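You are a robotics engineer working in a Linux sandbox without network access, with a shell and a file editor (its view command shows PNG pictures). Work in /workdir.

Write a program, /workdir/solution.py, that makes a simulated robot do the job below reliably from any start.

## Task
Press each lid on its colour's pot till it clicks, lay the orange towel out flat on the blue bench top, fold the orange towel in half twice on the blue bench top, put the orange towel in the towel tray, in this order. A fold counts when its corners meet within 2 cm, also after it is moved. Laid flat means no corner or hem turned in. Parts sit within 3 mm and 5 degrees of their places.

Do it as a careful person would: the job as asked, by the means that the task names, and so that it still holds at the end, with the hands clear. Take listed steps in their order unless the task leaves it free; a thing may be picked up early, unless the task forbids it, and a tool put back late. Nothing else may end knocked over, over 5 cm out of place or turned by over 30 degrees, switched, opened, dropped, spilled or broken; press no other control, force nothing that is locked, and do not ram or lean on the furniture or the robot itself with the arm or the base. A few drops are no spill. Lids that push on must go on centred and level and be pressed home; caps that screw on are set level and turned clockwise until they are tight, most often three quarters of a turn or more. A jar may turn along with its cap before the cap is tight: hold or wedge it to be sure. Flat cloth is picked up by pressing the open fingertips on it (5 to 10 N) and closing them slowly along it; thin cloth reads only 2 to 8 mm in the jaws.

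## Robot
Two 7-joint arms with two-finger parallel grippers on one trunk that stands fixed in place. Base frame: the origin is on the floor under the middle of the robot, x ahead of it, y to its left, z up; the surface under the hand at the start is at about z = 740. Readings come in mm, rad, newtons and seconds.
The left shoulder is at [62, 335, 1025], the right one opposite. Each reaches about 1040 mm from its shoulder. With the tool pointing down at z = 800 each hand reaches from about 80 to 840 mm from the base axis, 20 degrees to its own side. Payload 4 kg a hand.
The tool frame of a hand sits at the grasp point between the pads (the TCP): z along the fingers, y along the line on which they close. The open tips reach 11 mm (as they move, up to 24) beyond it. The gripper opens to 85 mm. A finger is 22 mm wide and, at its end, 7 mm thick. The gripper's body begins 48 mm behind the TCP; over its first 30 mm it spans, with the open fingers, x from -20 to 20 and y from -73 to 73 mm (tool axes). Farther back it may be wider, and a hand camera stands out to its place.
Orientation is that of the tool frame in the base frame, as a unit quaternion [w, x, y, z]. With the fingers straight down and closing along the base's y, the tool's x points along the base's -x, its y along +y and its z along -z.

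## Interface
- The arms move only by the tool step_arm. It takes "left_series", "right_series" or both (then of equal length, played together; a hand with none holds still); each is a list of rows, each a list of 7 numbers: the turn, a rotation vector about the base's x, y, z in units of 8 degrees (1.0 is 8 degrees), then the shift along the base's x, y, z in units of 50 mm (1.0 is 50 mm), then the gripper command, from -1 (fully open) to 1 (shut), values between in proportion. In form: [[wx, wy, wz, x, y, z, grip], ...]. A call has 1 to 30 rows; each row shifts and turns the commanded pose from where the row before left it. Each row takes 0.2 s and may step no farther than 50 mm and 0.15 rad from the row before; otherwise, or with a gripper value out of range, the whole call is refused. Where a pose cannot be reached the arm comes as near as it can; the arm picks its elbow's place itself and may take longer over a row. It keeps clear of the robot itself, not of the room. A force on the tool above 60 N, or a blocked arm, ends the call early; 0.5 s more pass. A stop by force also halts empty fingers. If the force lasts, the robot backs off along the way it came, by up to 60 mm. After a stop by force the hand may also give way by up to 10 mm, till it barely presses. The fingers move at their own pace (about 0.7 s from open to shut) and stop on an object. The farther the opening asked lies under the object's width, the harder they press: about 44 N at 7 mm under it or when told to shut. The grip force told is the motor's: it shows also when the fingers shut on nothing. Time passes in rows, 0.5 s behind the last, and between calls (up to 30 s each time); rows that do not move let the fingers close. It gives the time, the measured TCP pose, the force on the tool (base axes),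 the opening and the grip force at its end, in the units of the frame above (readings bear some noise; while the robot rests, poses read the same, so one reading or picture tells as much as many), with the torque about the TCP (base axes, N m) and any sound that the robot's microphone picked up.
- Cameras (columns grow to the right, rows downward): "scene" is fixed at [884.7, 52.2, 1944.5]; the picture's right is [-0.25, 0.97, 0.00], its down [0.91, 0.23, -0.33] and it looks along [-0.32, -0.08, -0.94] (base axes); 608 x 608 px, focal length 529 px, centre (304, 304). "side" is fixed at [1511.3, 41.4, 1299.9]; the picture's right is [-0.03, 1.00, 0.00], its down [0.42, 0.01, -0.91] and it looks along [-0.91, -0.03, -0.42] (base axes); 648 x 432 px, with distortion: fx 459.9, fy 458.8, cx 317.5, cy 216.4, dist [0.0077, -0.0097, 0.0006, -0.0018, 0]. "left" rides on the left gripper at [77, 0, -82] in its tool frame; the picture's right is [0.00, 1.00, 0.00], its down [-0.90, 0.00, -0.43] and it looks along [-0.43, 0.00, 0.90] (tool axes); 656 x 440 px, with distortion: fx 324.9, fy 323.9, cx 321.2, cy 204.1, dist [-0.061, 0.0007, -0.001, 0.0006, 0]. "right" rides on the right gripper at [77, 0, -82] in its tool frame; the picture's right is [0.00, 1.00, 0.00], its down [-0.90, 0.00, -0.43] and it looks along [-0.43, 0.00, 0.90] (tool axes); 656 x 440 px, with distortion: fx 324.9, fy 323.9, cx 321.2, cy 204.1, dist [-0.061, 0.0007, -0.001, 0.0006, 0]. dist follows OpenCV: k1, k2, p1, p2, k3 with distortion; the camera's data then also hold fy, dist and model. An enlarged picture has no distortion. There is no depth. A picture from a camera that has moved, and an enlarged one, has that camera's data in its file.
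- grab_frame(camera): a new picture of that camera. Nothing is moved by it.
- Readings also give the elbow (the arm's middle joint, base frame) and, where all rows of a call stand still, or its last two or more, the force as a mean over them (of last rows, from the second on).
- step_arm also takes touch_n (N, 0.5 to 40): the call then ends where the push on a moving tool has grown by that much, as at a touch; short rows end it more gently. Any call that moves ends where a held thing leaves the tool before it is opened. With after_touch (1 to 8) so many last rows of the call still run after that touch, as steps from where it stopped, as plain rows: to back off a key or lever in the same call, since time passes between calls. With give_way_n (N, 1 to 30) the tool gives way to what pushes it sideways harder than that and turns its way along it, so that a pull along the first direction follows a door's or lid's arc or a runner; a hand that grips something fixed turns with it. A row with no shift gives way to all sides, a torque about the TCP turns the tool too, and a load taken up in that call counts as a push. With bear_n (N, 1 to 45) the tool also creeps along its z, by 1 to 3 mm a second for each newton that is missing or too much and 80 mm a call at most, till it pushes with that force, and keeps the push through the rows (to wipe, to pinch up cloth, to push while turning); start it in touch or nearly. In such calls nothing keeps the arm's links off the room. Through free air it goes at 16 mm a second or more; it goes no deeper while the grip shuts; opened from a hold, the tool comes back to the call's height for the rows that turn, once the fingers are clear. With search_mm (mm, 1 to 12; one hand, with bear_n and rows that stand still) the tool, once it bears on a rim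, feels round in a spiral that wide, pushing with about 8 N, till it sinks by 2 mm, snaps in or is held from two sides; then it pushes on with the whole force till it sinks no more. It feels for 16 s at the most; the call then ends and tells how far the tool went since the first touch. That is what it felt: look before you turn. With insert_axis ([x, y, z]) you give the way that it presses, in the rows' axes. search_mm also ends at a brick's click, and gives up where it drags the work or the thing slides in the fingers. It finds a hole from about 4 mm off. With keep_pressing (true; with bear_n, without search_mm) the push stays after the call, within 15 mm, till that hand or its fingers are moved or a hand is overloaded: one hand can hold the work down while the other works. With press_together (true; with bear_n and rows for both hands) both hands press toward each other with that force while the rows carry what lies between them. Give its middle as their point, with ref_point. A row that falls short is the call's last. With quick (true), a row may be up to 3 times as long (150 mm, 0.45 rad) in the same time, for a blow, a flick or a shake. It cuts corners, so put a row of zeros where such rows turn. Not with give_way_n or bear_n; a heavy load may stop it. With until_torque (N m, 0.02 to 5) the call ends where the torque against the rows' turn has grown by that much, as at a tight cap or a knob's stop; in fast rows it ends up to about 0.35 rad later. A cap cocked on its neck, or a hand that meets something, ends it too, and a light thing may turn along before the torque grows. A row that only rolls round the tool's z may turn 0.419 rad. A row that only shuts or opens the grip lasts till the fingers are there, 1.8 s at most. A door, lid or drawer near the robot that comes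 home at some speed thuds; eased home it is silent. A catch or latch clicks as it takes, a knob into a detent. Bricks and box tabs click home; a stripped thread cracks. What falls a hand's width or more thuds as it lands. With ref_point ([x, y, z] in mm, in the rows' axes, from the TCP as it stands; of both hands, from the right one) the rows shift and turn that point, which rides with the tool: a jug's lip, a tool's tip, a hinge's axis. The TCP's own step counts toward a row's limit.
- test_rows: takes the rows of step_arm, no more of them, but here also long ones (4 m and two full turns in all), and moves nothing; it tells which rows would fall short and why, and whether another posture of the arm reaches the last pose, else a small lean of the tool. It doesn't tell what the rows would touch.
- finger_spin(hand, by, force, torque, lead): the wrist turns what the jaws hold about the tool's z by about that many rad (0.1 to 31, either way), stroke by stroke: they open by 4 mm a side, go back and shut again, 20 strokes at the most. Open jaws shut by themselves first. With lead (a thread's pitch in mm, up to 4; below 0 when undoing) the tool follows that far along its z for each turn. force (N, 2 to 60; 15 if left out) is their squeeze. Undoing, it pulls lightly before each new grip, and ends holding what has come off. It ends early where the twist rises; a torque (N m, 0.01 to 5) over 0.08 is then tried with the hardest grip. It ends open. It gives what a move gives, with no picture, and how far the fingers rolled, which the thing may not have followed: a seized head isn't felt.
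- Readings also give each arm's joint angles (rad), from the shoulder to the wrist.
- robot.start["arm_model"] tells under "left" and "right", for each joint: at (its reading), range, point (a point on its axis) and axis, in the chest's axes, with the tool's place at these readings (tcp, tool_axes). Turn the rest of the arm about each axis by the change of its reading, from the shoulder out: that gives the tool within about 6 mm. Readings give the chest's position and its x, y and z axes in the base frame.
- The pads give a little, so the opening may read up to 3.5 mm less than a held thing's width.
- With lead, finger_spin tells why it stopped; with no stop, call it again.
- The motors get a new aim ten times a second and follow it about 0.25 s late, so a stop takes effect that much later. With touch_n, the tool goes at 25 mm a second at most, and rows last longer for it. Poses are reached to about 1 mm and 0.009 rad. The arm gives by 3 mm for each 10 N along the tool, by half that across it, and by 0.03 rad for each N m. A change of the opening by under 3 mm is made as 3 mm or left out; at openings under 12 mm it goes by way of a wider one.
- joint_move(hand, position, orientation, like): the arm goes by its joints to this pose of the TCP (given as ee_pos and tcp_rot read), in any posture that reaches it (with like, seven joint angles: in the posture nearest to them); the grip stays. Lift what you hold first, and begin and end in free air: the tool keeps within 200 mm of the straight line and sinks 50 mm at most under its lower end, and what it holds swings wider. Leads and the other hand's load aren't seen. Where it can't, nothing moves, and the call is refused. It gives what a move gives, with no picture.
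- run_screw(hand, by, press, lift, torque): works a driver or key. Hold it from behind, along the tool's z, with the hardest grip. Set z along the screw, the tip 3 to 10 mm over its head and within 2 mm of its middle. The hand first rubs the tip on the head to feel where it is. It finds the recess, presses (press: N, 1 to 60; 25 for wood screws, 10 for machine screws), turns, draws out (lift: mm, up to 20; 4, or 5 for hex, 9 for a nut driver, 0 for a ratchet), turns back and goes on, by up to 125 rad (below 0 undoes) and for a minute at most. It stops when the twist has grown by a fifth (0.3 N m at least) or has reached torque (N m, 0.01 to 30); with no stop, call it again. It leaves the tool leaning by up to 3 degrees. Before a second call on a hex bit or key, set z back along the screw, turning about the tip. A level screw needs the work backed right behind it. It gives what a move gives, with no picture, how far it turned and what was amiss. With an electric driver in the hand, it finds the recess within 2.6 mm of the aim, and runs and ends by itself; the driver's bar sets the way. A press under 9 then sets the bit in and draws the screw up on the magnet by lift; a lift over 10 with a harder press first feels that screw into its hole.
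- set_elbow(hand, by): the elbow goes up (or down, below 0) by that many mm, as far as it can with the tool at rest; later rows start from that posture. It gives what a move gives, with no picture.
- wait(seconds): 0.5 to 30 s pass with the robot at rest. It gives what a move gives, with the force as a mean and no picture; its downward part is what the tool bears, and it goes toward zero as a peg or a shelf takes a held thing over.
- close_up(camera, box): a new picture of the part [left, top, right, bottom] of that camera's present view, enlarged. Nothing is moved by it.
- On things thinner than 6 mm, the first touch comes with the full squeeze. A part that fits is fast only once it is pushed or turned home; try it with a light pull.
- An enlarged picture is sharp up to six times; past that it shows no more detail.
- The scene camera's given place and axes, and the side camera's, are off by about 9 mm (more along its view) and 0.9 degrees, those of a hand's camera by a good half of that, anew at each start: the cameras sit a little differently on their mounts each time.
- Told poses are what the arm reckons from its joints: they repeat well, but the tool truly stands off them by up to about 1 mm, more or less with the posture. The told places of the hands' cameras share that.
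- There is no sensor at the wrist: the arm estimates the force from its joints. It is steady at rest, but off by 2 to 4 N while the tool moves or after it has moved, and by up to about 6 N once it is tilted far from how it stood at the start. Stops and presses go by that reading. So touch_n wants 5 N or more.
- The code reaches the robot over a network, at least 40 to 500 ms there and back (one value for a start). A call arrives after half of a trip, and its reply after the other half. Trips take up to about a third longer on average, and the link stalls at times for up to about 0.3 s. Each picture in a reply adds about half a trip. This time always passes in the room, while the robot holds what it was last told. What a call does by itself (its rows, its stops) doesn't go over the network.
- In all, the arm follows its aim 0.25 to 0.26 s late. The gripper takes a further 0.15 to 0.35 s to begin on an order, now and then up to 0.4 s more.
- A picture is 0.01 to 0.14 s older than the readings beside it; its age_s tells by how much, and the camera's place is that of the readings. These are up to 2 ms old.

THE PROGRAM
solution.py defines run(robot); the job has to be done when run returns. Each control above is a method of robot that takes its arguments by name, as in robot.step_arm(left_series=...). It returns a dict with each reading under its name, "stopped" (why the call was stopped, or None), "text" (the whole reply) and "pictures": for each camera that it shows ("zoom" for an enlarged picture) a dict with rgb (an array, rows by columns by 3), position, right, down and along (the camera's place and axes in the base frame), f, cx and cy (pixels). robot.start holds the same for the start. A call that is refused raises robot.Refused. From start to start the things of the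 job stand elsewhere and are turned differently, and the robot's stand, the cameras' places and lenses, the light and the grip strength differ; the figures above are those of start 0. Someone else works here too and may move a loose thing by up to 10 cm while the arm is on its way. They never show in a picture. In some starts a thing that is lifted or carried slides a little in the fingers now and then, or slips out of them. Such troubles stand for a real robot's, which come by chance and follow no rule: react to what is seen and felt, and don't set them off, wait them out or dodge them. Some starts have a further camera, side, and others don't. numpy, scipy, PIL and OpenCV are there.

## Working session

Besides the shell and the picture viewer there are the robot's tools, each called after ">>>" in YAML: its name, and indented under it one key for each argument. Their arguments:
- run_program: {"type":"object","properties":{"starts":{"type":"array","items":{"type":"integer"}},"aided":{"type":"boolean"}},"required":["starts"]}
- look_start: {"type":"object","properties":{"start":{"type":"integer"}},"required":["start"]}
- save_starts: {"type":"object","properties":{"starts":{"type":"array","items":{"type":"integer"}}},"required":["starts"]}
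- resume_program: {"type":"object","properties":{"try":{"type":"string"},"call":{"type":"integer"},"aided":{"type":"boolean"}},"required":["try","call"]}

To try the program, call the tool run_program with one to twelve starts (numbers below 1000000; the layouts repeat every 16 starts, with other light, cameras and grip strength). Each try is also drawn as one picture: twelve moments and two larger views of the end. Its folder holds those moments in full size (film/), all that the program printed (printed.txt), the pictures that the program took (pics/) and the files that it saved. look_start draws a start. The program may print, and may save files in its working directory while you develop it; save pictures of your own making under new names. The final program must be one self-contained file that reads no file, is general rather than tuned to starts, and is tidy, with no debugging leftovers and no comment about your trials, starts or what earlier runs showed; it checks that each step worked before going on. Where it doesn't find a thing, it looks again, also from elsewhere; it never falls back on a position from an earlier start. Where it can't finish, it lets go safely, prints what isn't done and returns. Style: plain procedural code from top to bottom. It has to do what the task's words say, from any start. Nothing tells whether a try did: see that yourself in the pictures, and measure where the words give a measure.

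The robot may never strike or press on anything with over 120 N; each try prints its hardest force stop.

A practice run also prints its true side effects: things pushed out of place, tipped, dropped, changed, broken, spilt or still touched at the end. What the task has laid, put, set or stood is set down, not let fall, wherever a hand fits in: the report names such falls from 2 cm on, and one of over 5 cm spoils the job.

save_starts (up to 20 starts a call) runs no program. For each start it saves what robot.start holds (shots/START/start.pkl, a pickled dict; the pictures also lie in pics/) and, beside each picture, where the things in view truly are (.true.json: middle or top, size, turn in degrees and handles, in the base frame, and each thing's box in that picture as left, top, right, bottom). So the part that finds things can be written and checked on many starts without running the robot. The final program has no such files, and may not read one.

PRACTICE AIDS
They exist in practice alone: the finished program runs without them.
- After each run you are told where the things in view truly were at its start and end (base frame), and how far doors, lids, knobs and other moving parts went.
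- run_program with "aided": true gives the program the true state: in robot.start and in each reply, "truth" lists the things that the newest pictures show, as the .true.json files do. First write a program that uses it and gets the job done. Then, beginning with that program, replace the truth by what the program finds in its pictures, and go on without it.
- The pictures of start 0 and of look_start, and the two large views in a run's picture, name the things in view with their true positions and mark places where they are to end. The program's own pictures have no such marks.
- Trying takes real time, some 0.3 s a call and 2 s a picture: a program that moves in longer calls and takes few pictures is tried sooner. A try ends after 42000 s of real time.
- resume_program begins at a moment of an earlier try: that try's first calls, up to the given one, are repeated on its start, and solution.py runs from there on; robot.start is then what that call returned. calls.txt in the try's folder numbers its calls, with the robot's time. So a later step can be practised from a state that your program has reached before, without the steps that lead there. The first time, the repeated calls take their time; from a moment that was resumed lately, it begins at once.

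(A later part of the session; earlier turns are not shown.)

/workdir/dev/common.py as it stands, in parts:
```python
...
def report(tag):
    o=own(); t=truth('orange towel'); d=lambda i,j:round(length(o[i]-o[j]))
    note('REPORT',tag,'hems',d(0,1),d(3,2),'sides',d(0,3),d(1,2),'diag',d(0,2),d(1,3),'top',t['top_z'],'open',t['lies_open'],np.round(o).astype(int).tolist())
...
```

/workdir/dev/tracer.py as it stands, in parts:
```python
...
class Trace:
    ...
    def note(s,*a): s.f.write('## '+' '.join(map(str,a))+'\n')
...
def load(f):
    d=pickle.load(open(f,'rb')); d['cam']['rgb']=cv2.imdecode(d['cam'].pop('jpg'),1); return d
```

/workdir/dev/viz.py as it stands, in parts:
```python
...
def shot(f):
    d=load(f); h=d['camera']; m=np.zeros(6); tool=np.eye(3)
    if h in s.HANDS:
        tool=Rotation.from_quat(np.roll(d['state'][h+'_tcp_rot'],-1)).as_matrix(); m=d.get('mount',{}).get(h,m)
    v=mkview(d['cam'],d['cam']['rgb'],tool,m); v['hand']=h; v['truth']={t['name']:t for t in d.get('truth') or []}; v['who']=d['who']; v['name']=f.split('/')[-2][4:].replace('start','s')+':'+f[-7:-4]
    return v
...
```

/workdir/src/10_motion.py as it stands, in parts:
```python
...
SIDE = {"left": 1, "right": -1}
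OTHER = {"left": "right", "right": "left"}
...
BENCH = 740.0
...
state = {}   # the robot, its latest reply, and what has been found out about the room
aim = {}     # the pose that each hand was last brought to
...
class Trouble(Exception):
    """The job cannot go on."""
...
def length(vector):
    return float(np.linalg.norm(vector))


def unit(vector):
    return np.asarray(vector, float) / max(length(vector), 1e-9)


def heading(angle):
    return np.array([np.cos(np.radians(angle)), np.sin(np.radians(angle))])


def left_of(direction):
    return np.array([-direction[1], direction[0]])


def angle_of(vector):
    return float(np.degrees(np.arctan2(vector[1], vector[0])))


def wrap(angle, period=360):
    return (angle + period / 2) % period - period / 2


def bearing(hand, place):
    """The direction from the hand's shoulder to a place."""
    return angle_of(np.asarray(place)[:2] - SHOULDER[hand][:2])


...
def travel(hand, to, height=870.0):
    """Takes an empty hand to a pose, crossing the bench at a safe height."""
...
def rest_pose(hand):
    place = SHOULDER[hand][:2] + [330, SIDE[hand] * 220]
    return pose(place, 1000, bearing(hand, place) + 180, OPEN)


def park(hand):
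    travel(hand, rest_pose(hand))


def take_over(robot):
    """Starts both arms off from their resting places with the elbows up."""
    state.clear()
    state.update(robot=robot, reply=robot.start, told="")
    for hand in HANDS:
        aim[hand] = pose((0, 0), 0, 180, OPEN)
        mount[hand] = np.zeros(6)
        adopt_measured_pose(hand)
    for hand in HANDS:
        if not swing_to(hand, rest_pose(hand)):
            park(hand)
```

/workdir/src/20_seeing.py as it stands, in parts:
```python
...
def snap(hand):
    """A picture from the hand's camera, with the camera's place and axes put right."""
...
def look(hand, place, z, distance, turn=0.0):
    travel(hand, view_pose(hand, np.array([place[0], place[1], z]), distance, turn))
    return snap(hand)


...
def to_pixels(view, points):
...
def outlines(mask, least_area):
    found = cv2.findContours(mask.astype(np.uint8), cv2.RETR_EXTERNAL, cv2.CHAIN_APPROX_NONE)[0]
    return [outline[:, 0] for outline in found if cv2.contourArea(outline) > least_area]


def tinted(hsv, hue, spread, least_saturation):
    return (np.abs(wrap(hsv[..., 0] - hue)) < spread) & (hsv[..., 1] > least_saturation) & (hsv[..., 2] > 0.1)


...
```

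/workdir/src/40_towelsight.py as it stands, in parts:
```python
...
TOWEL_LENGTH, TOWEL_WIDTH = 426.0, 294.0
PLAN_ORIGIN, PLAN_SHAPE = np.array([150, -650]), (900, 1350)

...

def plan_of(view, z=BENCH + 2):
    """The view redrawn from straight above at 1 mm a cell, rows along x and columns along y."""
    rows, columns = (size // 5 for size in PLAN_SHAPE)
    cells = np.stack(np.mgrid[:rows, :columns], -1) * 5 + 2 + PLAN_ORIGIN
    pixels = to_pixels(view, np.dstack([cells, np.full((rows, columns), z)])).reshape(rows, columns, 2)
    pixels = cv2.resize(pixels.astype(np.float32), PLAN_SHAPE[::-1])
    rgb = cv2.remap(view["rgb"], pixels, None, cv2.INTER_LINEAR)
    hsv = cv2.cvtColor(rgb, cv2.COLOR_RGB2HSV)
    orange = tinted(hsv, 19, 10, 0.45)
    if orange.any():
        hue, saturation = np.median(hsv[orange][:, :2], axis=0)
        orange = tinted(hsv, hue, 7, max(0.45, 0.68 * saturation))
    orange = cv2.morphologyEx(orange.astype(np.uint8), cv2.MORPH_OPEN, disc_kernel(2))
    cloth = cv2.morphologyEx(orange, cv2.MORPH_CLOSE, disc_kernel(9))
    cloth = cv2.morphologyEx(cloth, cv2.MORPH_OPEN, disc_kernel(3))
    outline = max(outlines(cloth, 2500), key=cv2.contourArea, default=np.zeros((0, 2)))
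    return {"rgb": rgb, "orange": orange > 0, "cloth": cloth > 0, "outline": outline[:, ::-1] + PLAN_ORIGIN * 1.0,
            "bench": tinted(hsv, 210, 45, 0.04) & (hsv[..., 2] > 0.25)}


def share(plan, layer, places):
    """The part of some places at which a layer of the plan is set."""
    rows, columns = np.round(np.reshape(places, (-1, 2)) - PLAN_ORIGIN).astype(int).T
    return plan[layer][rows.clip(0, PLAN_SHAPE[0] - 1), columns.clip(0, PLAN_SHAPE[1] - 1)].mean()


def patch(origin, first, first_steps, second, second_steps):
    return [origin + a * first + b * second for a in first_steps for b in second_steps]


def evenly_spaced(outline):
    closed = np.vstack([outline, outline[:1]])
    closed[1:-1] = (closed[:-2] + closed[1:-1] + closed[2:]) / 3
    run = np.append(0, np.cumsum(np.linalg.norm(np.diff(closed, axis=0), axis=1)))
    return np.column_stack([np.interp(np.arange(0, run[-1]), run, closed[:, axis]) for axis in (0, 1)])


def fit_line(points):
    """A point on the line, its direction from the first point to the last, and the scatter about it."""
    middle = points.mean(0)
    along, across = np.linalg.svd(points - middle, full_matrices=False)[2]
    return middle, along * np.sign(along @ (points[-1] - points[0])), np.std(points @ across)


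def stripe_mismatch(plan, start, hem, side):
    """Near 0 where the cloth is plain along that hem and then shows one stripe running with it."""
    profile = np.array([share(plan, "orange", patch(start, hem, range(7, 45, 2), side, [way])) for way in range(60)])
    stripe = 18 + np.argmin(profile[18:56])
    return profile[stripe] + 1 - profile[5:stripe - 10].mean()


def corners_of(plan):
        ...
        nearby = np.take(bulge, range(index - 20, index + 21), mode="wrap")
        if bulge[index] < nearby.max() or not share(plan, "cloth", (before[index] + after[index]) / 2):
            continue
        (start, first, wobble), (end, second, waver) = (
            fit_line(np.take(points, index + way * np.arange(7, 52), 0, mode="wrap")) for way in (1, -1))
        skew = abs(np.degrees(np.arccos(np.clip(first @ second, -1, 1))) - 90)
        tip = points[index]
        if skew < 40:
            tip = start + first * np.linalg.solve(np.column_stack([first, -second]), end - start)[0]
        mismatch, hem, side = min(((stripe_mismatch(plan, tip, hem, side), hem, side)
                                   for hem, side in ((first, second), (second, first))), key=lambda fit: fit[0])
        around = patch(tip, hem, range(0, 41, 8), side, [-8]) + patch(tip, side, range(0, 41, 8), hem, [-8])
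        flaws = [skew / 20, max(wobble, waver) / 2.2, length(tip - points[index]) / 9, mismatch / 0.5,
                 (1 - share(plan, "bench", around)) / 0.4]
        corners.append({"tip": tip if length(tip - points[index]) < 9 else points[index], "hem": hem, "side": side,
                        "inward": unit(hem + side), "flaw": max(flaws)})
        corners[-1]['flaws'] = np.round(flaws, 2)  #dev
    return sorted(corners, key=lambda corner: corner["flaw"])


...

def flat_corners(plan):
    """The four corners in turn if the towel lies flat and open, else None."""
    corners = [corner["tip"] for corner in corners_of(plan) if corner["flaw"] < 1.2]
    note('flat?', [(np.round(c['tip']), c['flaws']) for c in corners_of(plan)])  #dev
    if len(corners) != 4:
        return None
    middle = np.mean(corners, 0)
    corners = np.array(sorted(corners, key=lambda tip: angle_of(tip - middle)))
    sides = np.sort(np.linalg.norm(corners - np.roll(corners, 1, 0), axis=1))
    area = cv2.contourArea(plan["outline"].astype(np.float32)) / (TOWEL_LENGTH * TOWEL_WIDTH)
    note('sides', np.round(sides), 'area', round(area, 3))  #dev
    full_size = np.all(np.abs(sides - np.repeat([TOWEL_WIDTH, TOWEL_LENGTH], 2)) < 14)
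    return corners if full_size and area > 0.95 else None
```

View /workdir/v/a.png

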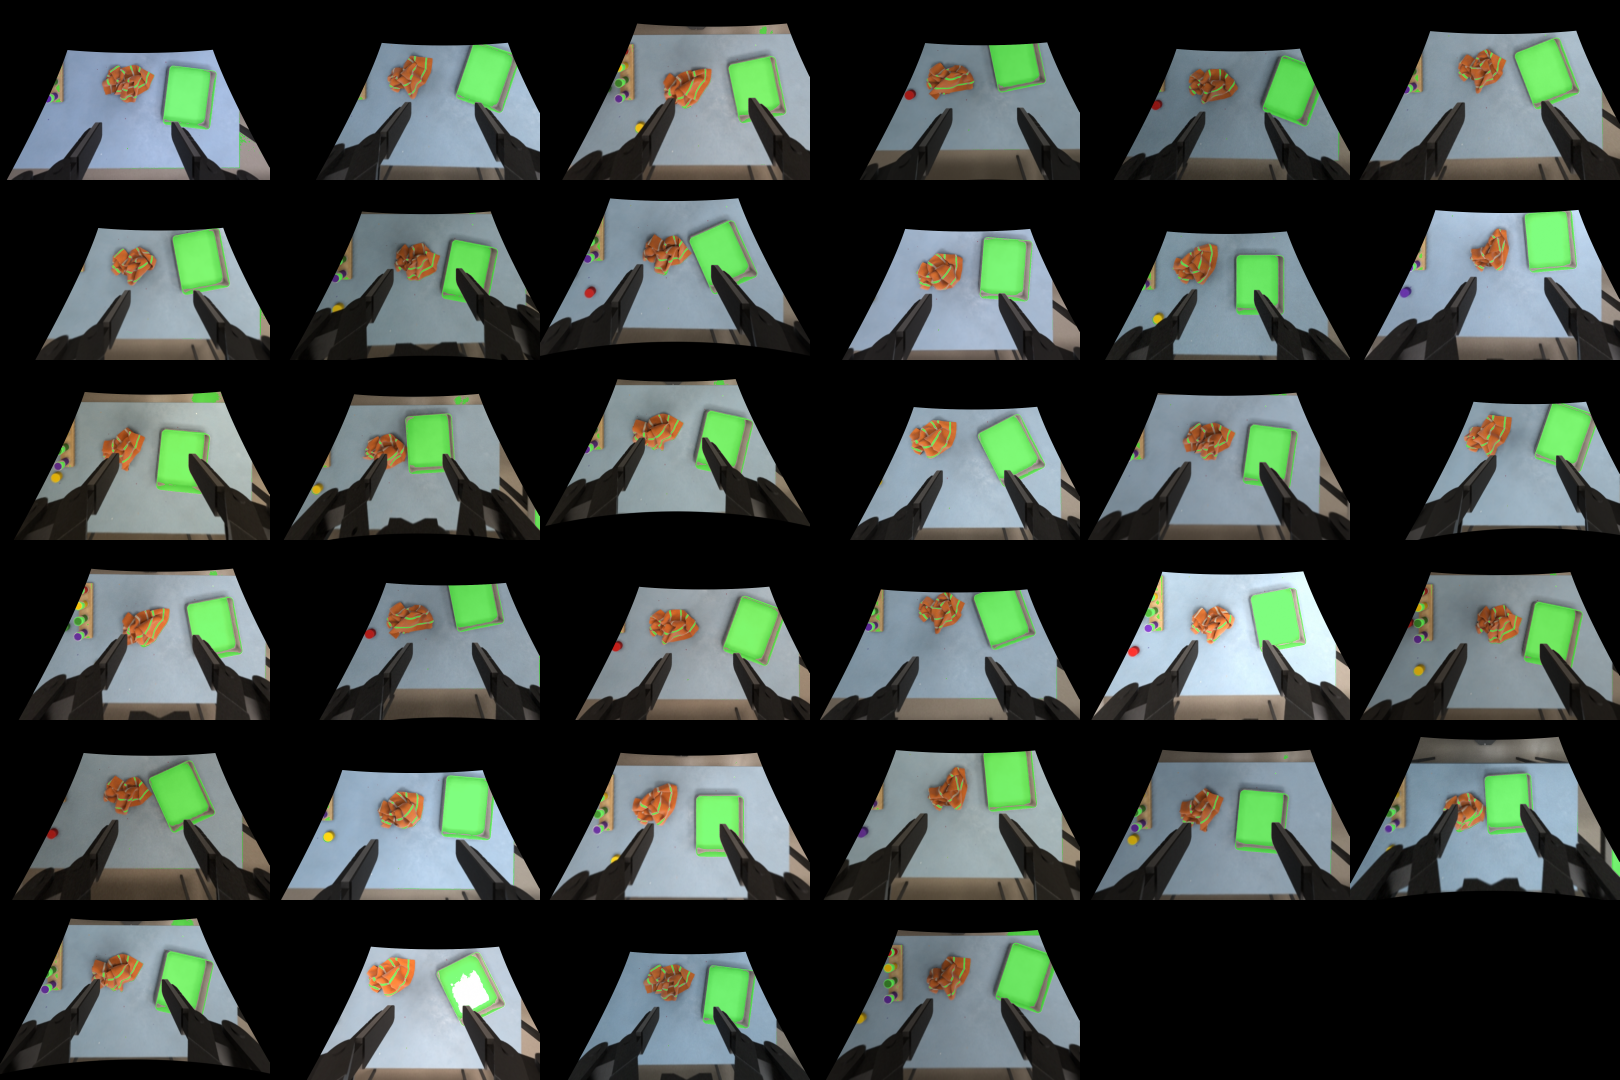

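```bash
cd /workdir; grep -h "real=" runs/007_start1/trace.txt | tail -1 | cut -c1-200; python3 dev/layouts.py
cat > src/35_bench.py <<'EOF'


# ---------------------------------------------------------------- the free strip of bench

TRAY_RIM, TRAY_HALF = BENCH + 35, np.array([150.0, 120.0])
RACK_HALF = np.array([152.0, 30.0])
PLAN_ORIGIN, PLAN_SHAPE = np.array([150, -650]), (900, 1400)


def disc_kernel(radius):
    return cv2.getStructuringElement(cv2.MORPH_ELLIPSE, (2 * radius + 1, 2 * radius + 1))


def look_down(hand, place, distance):
    """A view from straight above a place, its long side along x and the fingers out of the way."""
    park(OTHER[hand])
    target = place + [0, SIDE[hand] * distance / 10]
    return look(hand, target, BENCH, distance, -SIDE[hand] * 90 - bearing(hand, target))


def redrawn(view, z):
    """The level z of a view as seen from above at 1 mm a cell, rows along x and columns along y."""
    rows, columns = (size // 5 for size in PLAN_SHAPE)
    cells = np.stack(np.mgrid[:rows, :columns], -1) * 5 + 2 + PLAN_ORIGIN
    pixels = to_pixels(view, np.dstack([cells, np.full((rows, columns), z)])).reshape(rows, columns, 2)
    return cv2.remap(view["rgb"], cv2.resize(pixels.astype(np.float32), PLAN_SHAPE[::-1]), None, cv2.INTER_LINEAR)


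def largest_outline(mask, least_area):
    """The places round the largest patch of a redrawn view."""
    return max(outlines(mask, least_area), key=cv2.contourArea, default=np.zeros((0, 2)))[:, ::-1] + 1.0 * PLAN_ORIGIN


def box_round(points):
    """Centre, long axis (pointing ahead) and sizes of the smallest rectangle round some points."""
    centre, sizes, angle = cv2.minAreaRect(points.astype(np.float32))
    return np.array(centre), heading(wrap(angle + 90 * (sizes[0] < sizes[1]), 180)), np.sort(sizes)[::-1]


def tones(rgb):
    """How much bluer and how much lighter than the bench each cell is."""
    red, green, blue = np.moveaxis(np.log(rgb + 0.02), -1, 0)
    lit = rgb.max(-1) > 0.2
    bench = lit & (np.abs(blue - red - np.percentile((blue - red)[lit], 75)) < 0.08)
    return blue - red - np.median((blue - red)[bench]), green - np.median(green[bench])


def find_tray(spots):
    """Looks down on these spots till it has the white tray squarely below the camera."""
    for distance in (520, 440):
        for spot in spots:
            for _ in range(3):
                blueness, lightness = tones(redrawn(look_down("left", spot, distance), TRAY_RIM))
                white = (np.abs(blueness + 0.39) < 0.31) & (lightness > np.maximum(-0.05, 0.2 + blueness))
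                outline = largest_outline(cv2.morphologyEx(white.astype(np.uint8), cv2.MORPH_OPEN, disc_kernel(1)), 15000)
                if len(outline) == 0:
                    break
                centre, along, sizes = box_round(outline)
                note('tray', np.round(centre), round(angle_of(along)), np.round(sizes))  #dev
                if length(centre - spot) < 100 and np.abs(sizes - 2 * TRAY_HALF).max() < 14:
                    state["tray"] = (centre, along, TRAY_HALF)
                    return
                spot = centre
    raise Trouble("the tray was not found")


def find_near_edge():
    """Where the blue of the bench begins, coming from the robot."""
    for back in (60, 140, 0):
        spot = np.array([state["rack"][0][0] - back, state["middle"]])
        blueness, lightness = tones(redrawn(look_down("left", spot, 480), BENCH))
        column = int(spot[1] - PLAN_ORIGIN[1])
        blue = ((np.abs(blueness) < 0.14) & (lightness > -0.5))[:, column - 150:column + 50].mean(1) > 0.6
        first = np.argmax(np.convolve(blue, np.ones(12), "valid") == 12)
        if 0 < first < state["rack"][0][0] - RACK_HALF[0] - PLAN_ORIGIN[0] + 10:
            return float(PLAN_ORIGIN[0] + first)
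    raise Trouble("the bench's edge was not found")


def tray_spots():
    return [state["rack"][0] + offset for offset in ((70, 660), (70, 900), (300, 660), (70, 420), (300, 900))]


def find_free_strip():
    """Finds the strip between the pots' rack and the tray, and the bench's near edge."""
    pots = np.array(list(state["pots"].values()))
    state["rack"] = (pots.mean(0), np.linalg.svd(pots - pots.mean(0))[2][0], RACK_HALF)
    find_tray(tray_spots())
    bounds = [centre[1] + way * (half @ np.abs(along[::-1]))
              for (centre, along, half), way in ((state["rack"], 1), (state["tray"], -1))]
    state["middle"] = np.mean(bounds)
    state["near"] = find_near_edge()
    note('strip', state['near'], np.round(bounds))  #dev


def strip_place(depth, aside=0.0):
    """A place on the free strip, that far in from the near edge."""
    return np.array([state["near"] + depth, state["middle"] + aside])


def outside(box, place):
    """How far a place is outside the rack or the tray; below 0 inside."""
    centre, along, half_sizes = state[box]
    beyond = np.abs([(place - centre) @ along, (place - centre) @ left_of(along)]) - half_sizes
    return length(np.maximum(beyond, 0)) + min(beyond.max(), 0)


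def room_at(place):
    """How far a place is from the rack, the tray's walls and the near edge."""
    return min(place[0] - state["near"] + 12, outside("rack", place), abs(outside("tray", place) + 3) - 3)
EOF
python3 - <<'EOF'
import re
p='/workdir/src/10_motion.py'; t=open(p).read()
t=t.replace('''def park(hand):
    travel(hand, rest_pose(hand))
''','''def park(hand):
    if length(aim[hand][:3] - rest_pose(hand)[:3]) > 30:
        travel(hand, rest_pose(hand))
''').replace('state.update(robot=robot, reply=robot.start, told="")','state.update(robot=robot, reply=robot.start, told="", twist={})')
open(p,'w').write(t)
p='/workdir/src/40_towelsight.py'; t=open(p).read()
a=t.index('PLAN_ORIGIN, PLAN_SHAPE ='); b=t.index('def share(')
t=t[:a]+'''

def plan_of(view, z=BENCH + 2):
    """Where a view shows orange, where cloth (stripes included) and where bare ground, and the towel's outline."""
    rgb = redrawn(view, z)
    hsv = cv2.cvtColor(rgb, cv2.COLOR_RGB2HSV)
    orange = tinted(hsv, 19, 10, 0.45)
    if orange.any():
        hue, saturation = np.median(hsv[orange][:, :2], axis=0)
        orange = tinted(hsv, hue, 7, max(0.45, 0.68 * saturation))
    orange = cv2.morphologyEx(orange.astype(np.uint8), cv2.MORPH_OPEN, disc_kernel(2))
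    cloth = cv2.morphologyEx(orange, cv2.MORPH_CLOSE, disc_kernel(9))
    cloth = cv2.morphologyEx(cloth, cv2.MORPH_OPEN, disc_kernel(3))
    return {"orange": orange, "cloth": cloth, "bare": (cloth == 0) & (hsv[..., 2] > 0.25),
            "rgb": rgb,  #dev
            "outline": largest_outline(cloth, 2500)}


'''+t[b:]
t=t.replace('''(1 - share(plan, "bench", around)) / 0.4]''','''(1 - share(plan, "bare", around)) / 0.4, 1.5 * (tip[0] < state["near"] + 6)]''')
t=t.replace('''            tip = start + first * np.linalg.solve(np.column_stack([first, -second]), end - start)[0]
''','''            tip = crossing(start, first, end, second)
''').replace('''def stripe_mismatch(''','''def crossing(start, first, end, second):
    """Where the line from `start` along `first` meets that from `end` along `second`."""
    return start + first * np.linalg.solve(np.column_stack([first, -second]), end - start)[0]


def stripe_mismatch(''')
t=t[:t.index('def flat_corners')]+'''def shape_of(plan):
    """The four-sided figure that the towel's edges make.

    It has a centre, a long axis, sizes and corners; `gaps` tells how far the cloth stays short of each corner,
    `ends` how much the lengths of facing edges differ, and `stray` how crooked the worst edge is.
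    """
    points = evenly_spaced(plan["outline"])
    centre, along, sizes = box_round(points)
    edges = []
    for outward, half in zip((along, left_of(along), -along, -left_of(along)), np.tile(sizes / 2, 2)):
        ahead, aside = (points - centre) @ outward, (points - centre) @ left_of(outward)
        on_edge = (ahead > half / 2) & (np.abs(aside) < 0.7 * (sizes.sum() / 2 - half))
        edges.append(fit_line(points[on_edge][np.argsort(aside[on_edge])]))
    corners = np.array([crossing(*edge[:2], *following[:2]) for edge, following in zip(edges, edges[1:] + edges[:1])])
    lengths = np.linalg.norm(corners - np.roll(corners, -1, 0), axis=1).reshape(2, 2)
    shape = {"centre": corners.mean(0), "along": unit(corners[0] - corners[1] + corners[3] - corners[2]),
             "sizes": lengths.mean(0), "ends": np.ptp(lengths, axis=0), "corners": corners,
             "gaps": np.linalg.norm(points - corners[:, None], axis=2).min(1), "stray": max(edge[2] for edge in edges)}
    note('shape', np.round(shape['centre']), round(angle_of(shape['along'])), *[np.round(shape[k], 1) for k in ('sizes', 'ends', 'gaps', 'stray')])  #dev
    return shape


def on_stripe(plan, place, across):
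    """The place moved along `across` onto the middle of the stripe beside it."""
    ways = np.arange(-20, 21)
    pale = [1.001 - share(plan, "orange", patch(place, across, [way], left_of(across), range(-10, 11, 2)))
            for way in ways]
    return place + across * np.average(ways, weights=pale)


def undisturbed(plan, hands):
    """Whether these hands' cameras see the towel where the plan has it."""
    roomy = {"cloth": cv2.dilate(plan["cloth"], disc_kernel(12))}
    seen = [plan_of(snap(hand), BENCH + 4)["outline"] for hand in hands]
    note('undisturbed', [round(share(roomy, 'cloth', o), 3) if len(o) else None for o in seen])  #dev
    return all(len(outline) and share(roomy, "cloth", outline) > 0.95 for outline in seen)


def overview(distance=520.0, expected=None):
    """A plan of the whole towel, wherever it lies."""
    spots = [strip_place(*spot) for spot in ((230, 0), (230, 200), (230, -200), (430, 0), (230, 400), (230, -400))]
    for spot in spots if expected is None else [expected] + spots:
        for _ in range(3):
            plan = plan_of(look_down("left" if spot[1] > -120 else "right", spot, distance))
            if len(plan["outline"]) == 0:
                break
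            seen = (plan["outline"].min(0) + plan["outline"].max(0)) / 2
            if abs(seen[1] - spot[1]) < 35 and abs(seen[0] - spot[0]) < 120:
                break
            spot = seen
        if len(plan["outline"]):
            report('overview')  #dev
            return plan
    raise Trouble("the towel was not found")
'''
open(p,'w').write(t)
EOF
mv src/50_handling.py src/60_spread.py /tmp/; python3 build.py; cat > dev/shapetest.py <<'EOF'
import sys; sys.path.insert(0,'/workdir/dev')
from viz import *
for f in sorted(glob.glob(f'/workdir/runs/{sys.argv[1]}/shot_*.pkl')):
    d=pickle.load(open(f,'rb'))
    if 'overview' not in d['who']: continue
    v=shot(f); p=s.plan_of(v)
    if len(p['outline'])==0: continue
    a=cv2.contourArea(p['outline'].astype(np.float32))/426/294
    t=v['truth'].get('orange towel')
    if a<float(sys.argv[2]) or not t: continue
    sh=s.shape_of(p); print(v['name'],round(a,2),t['lies_open'],*[np.round(sh[k],1) for k in('sizes','ends','gaps','stray')],[round(c[2]-740) for c in t['own_corners']],t['top_z'])
EOF
python3 dev/shapetest.py '01[0-5]*' 0.84;  python3 dev/shapetest.py '02*' 0.1
```

```text
152 step_arm travel<park<cap_pots {'right_series': 5} t=206.5 real=521
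0 near 330.0 by -100.0 tray [636.0, 304.0] -7.0 towel [563.0, -28.0] rdist 859
1 near 330.0 by 50.0 tray [537.0, 434.0] -19.0 towel [543.0, 25.0] rdist 904
2 near 330.0 by 50.0 tray [600.0, 435.0] 12.0 towel [607.0, 52.0] rdist 939
3 near 230.0 by 50.0 tray [439.0, 381.0] 11.0 towel [548.0, 20.0] rdist 809
4 near 280.0 by 0.0 tray [594.0, 427.0] -20.0 towel [583.0, -15.0] rdist 929
5 near 280.0 by -50.0 tray [523.0, 333.0] 20.0 towel [502.0, -14.0] rdist 812
6 near 280.0 by 0.0 tray [552.0, 352.0] 11.0 towel [578.0, -1.0] rdist 844
7 near 330.0 by 0.0 tray [626.0, 357.0] -12.0 towel [576.0, 68.0] rdist 893
8 near 230.0 by -100.0 tray [529.0, 254.0] 24.0 towel [520.0, -45.0] rdist 752
9 near 330.0 by -100.0 tray [592.0, 329.0] -5.0 towel [623.0, -16.0] rdist 850
10 near 380.0 by -50.0 tray [673.0, 253.0] 0.0 towel [585.0, -89.0] rdist 848
11 near 280.0 by -50.0 tray [454.0, 350.0] 5.0 towel [526.0, 40.0] rdist 789
12 near 380.0 by -50.0 tray [666.0, 261.0] -5.0 towel [624.0, -56.0] rdist 849
13 near 380.0 by -150.0 tray [572.0, 151.0] 4.0 towel [627.0, -103.0] rdist 704
14 near 280.0 by -100.0 tray [574.0, 279.0] -13.0 towel [525.0, -91.0] rdist 799
15 near 330.0 by -50.0 tray [598.0, 358.0] 27.0 towel [552.0, -63.0] rdist 876
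830 lines
s1:059 0.99 0.98 [432.5 290.2] [19.6  3.8] [23.7  5.7  1.1  8.3] 2.0 [5, 1, 1, 1] 754.0
s1:077 0.99 0.98 [431.1 289.8] [5.2 1. ] [19.8  9.   1.7  7.2] 3.5 [4, 0, 1, 1] 752.0
s2:035 0.92 0.92 [416.4 281.5] [60.2 21.1] [24.7  3.4  2.   6.7] 2.6 [13, 1, 1, 1] 758.0
s2:038 0.92 0.92 [416.1 281. ] [59.8 21.4] [25.7  5.1  1.5  6.8] 2.5 [13, 1, 1, 1] 758.0
s3:033 0.98 0.98 [424.5 289.9] [0.  0.5] [ 7.3  3.6 16.6  7.7] 1.4 [2, 1, 1, 1] 755.0
s6:067 0.91 0.92 [415.  281.5] [39.1 26.9] [22.3 11.8  4.9 15.1] 2.4 [5, 1, 5, 1] 766.0
s6:093 0.96 0.96 [424.3 287.8] [7.5 7.1] [13.4 13.4 20.4 15.2] 1.7 [3, 1, 1, 3] 756.0
s0:179 0.98 0.97 [431.1 287.3] [4.1 9.6] [ 2.1 13.8  2.9 25. ] 1.2 [6, 16, 11, 21] 761.0
s1:066 1.0 1.0 [432.2 289.2] [2.1 5.9] [3.1 8.2 1.8 5.1] 1.3 [1, 20, 8, 17] 760.0
s2:046 0.89 0.89 [431.4 254.8] [14.1 22.6] [ 8.   1.9  5.1 19. ] 8.7 [1, 1, 2, 15] 767.0
s3:112 0.85 0.86 [370.7 290. ] [2.7 0.6] [33.3  3.1  2.8  8.7] 2.4 [3, 3, 1, 2] 770.0
s4:126 0.95 0.96 [425.7 287.6] [6.6 2.8] [ 7.6 33.3  9.  32.8] 3.8 [1, 1, 2, 2] 761.0
s5:140 0.86 0.87 [375.5 290.6] [2.4 1.3] [10.5 14.8 12.3  0.3] 1.2 [13, 1, 3, 6] 770.0
s8:149 0.9 0.9 [429.1 260.9] [ 7.  23.3] [28.4  4.1  8.   4.5] 5.7 [12, 1, 1, 14] 765.0
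s8:182 0.85 0.88 [374.1 287.3] [12.3  7.2] [12.5  5.2  9.8  1.7] 1.7 [12, 1, -53, -42] 753.0
s1:013 0.26 0.28 [207.5 164. ] [12.7 45.3] [ 3.6 22.8 10.6  6.2] 6.1 [1, 1, 5, 1] 771.0
s1:023 0.27 0.28 [207.  164.3] [26.2 35.8] [ 0.1 14.7  4.1 12. ] 9.7 [1, 1, 17, 2] 775.0
s1:016 0.5 0.51 [291.9 216.3] [1.8 3. ] [4.4 2.5 0.3 0.7] 1.8 [4, 14, 1, 3] 754.0
s1:021 0.28 0.28 [215.3 168.3] [82.9  8.4] [22.5 25.  20.7 11.5] 13.9 [8, 8, 1, 1] 772.0
s1:013 0.25 0.26 [215.1 147.3] [8.7 2.7] [1.6 3.1 1.2 3.5] 2.4 [4, 17, 4, 1] 769.0
```

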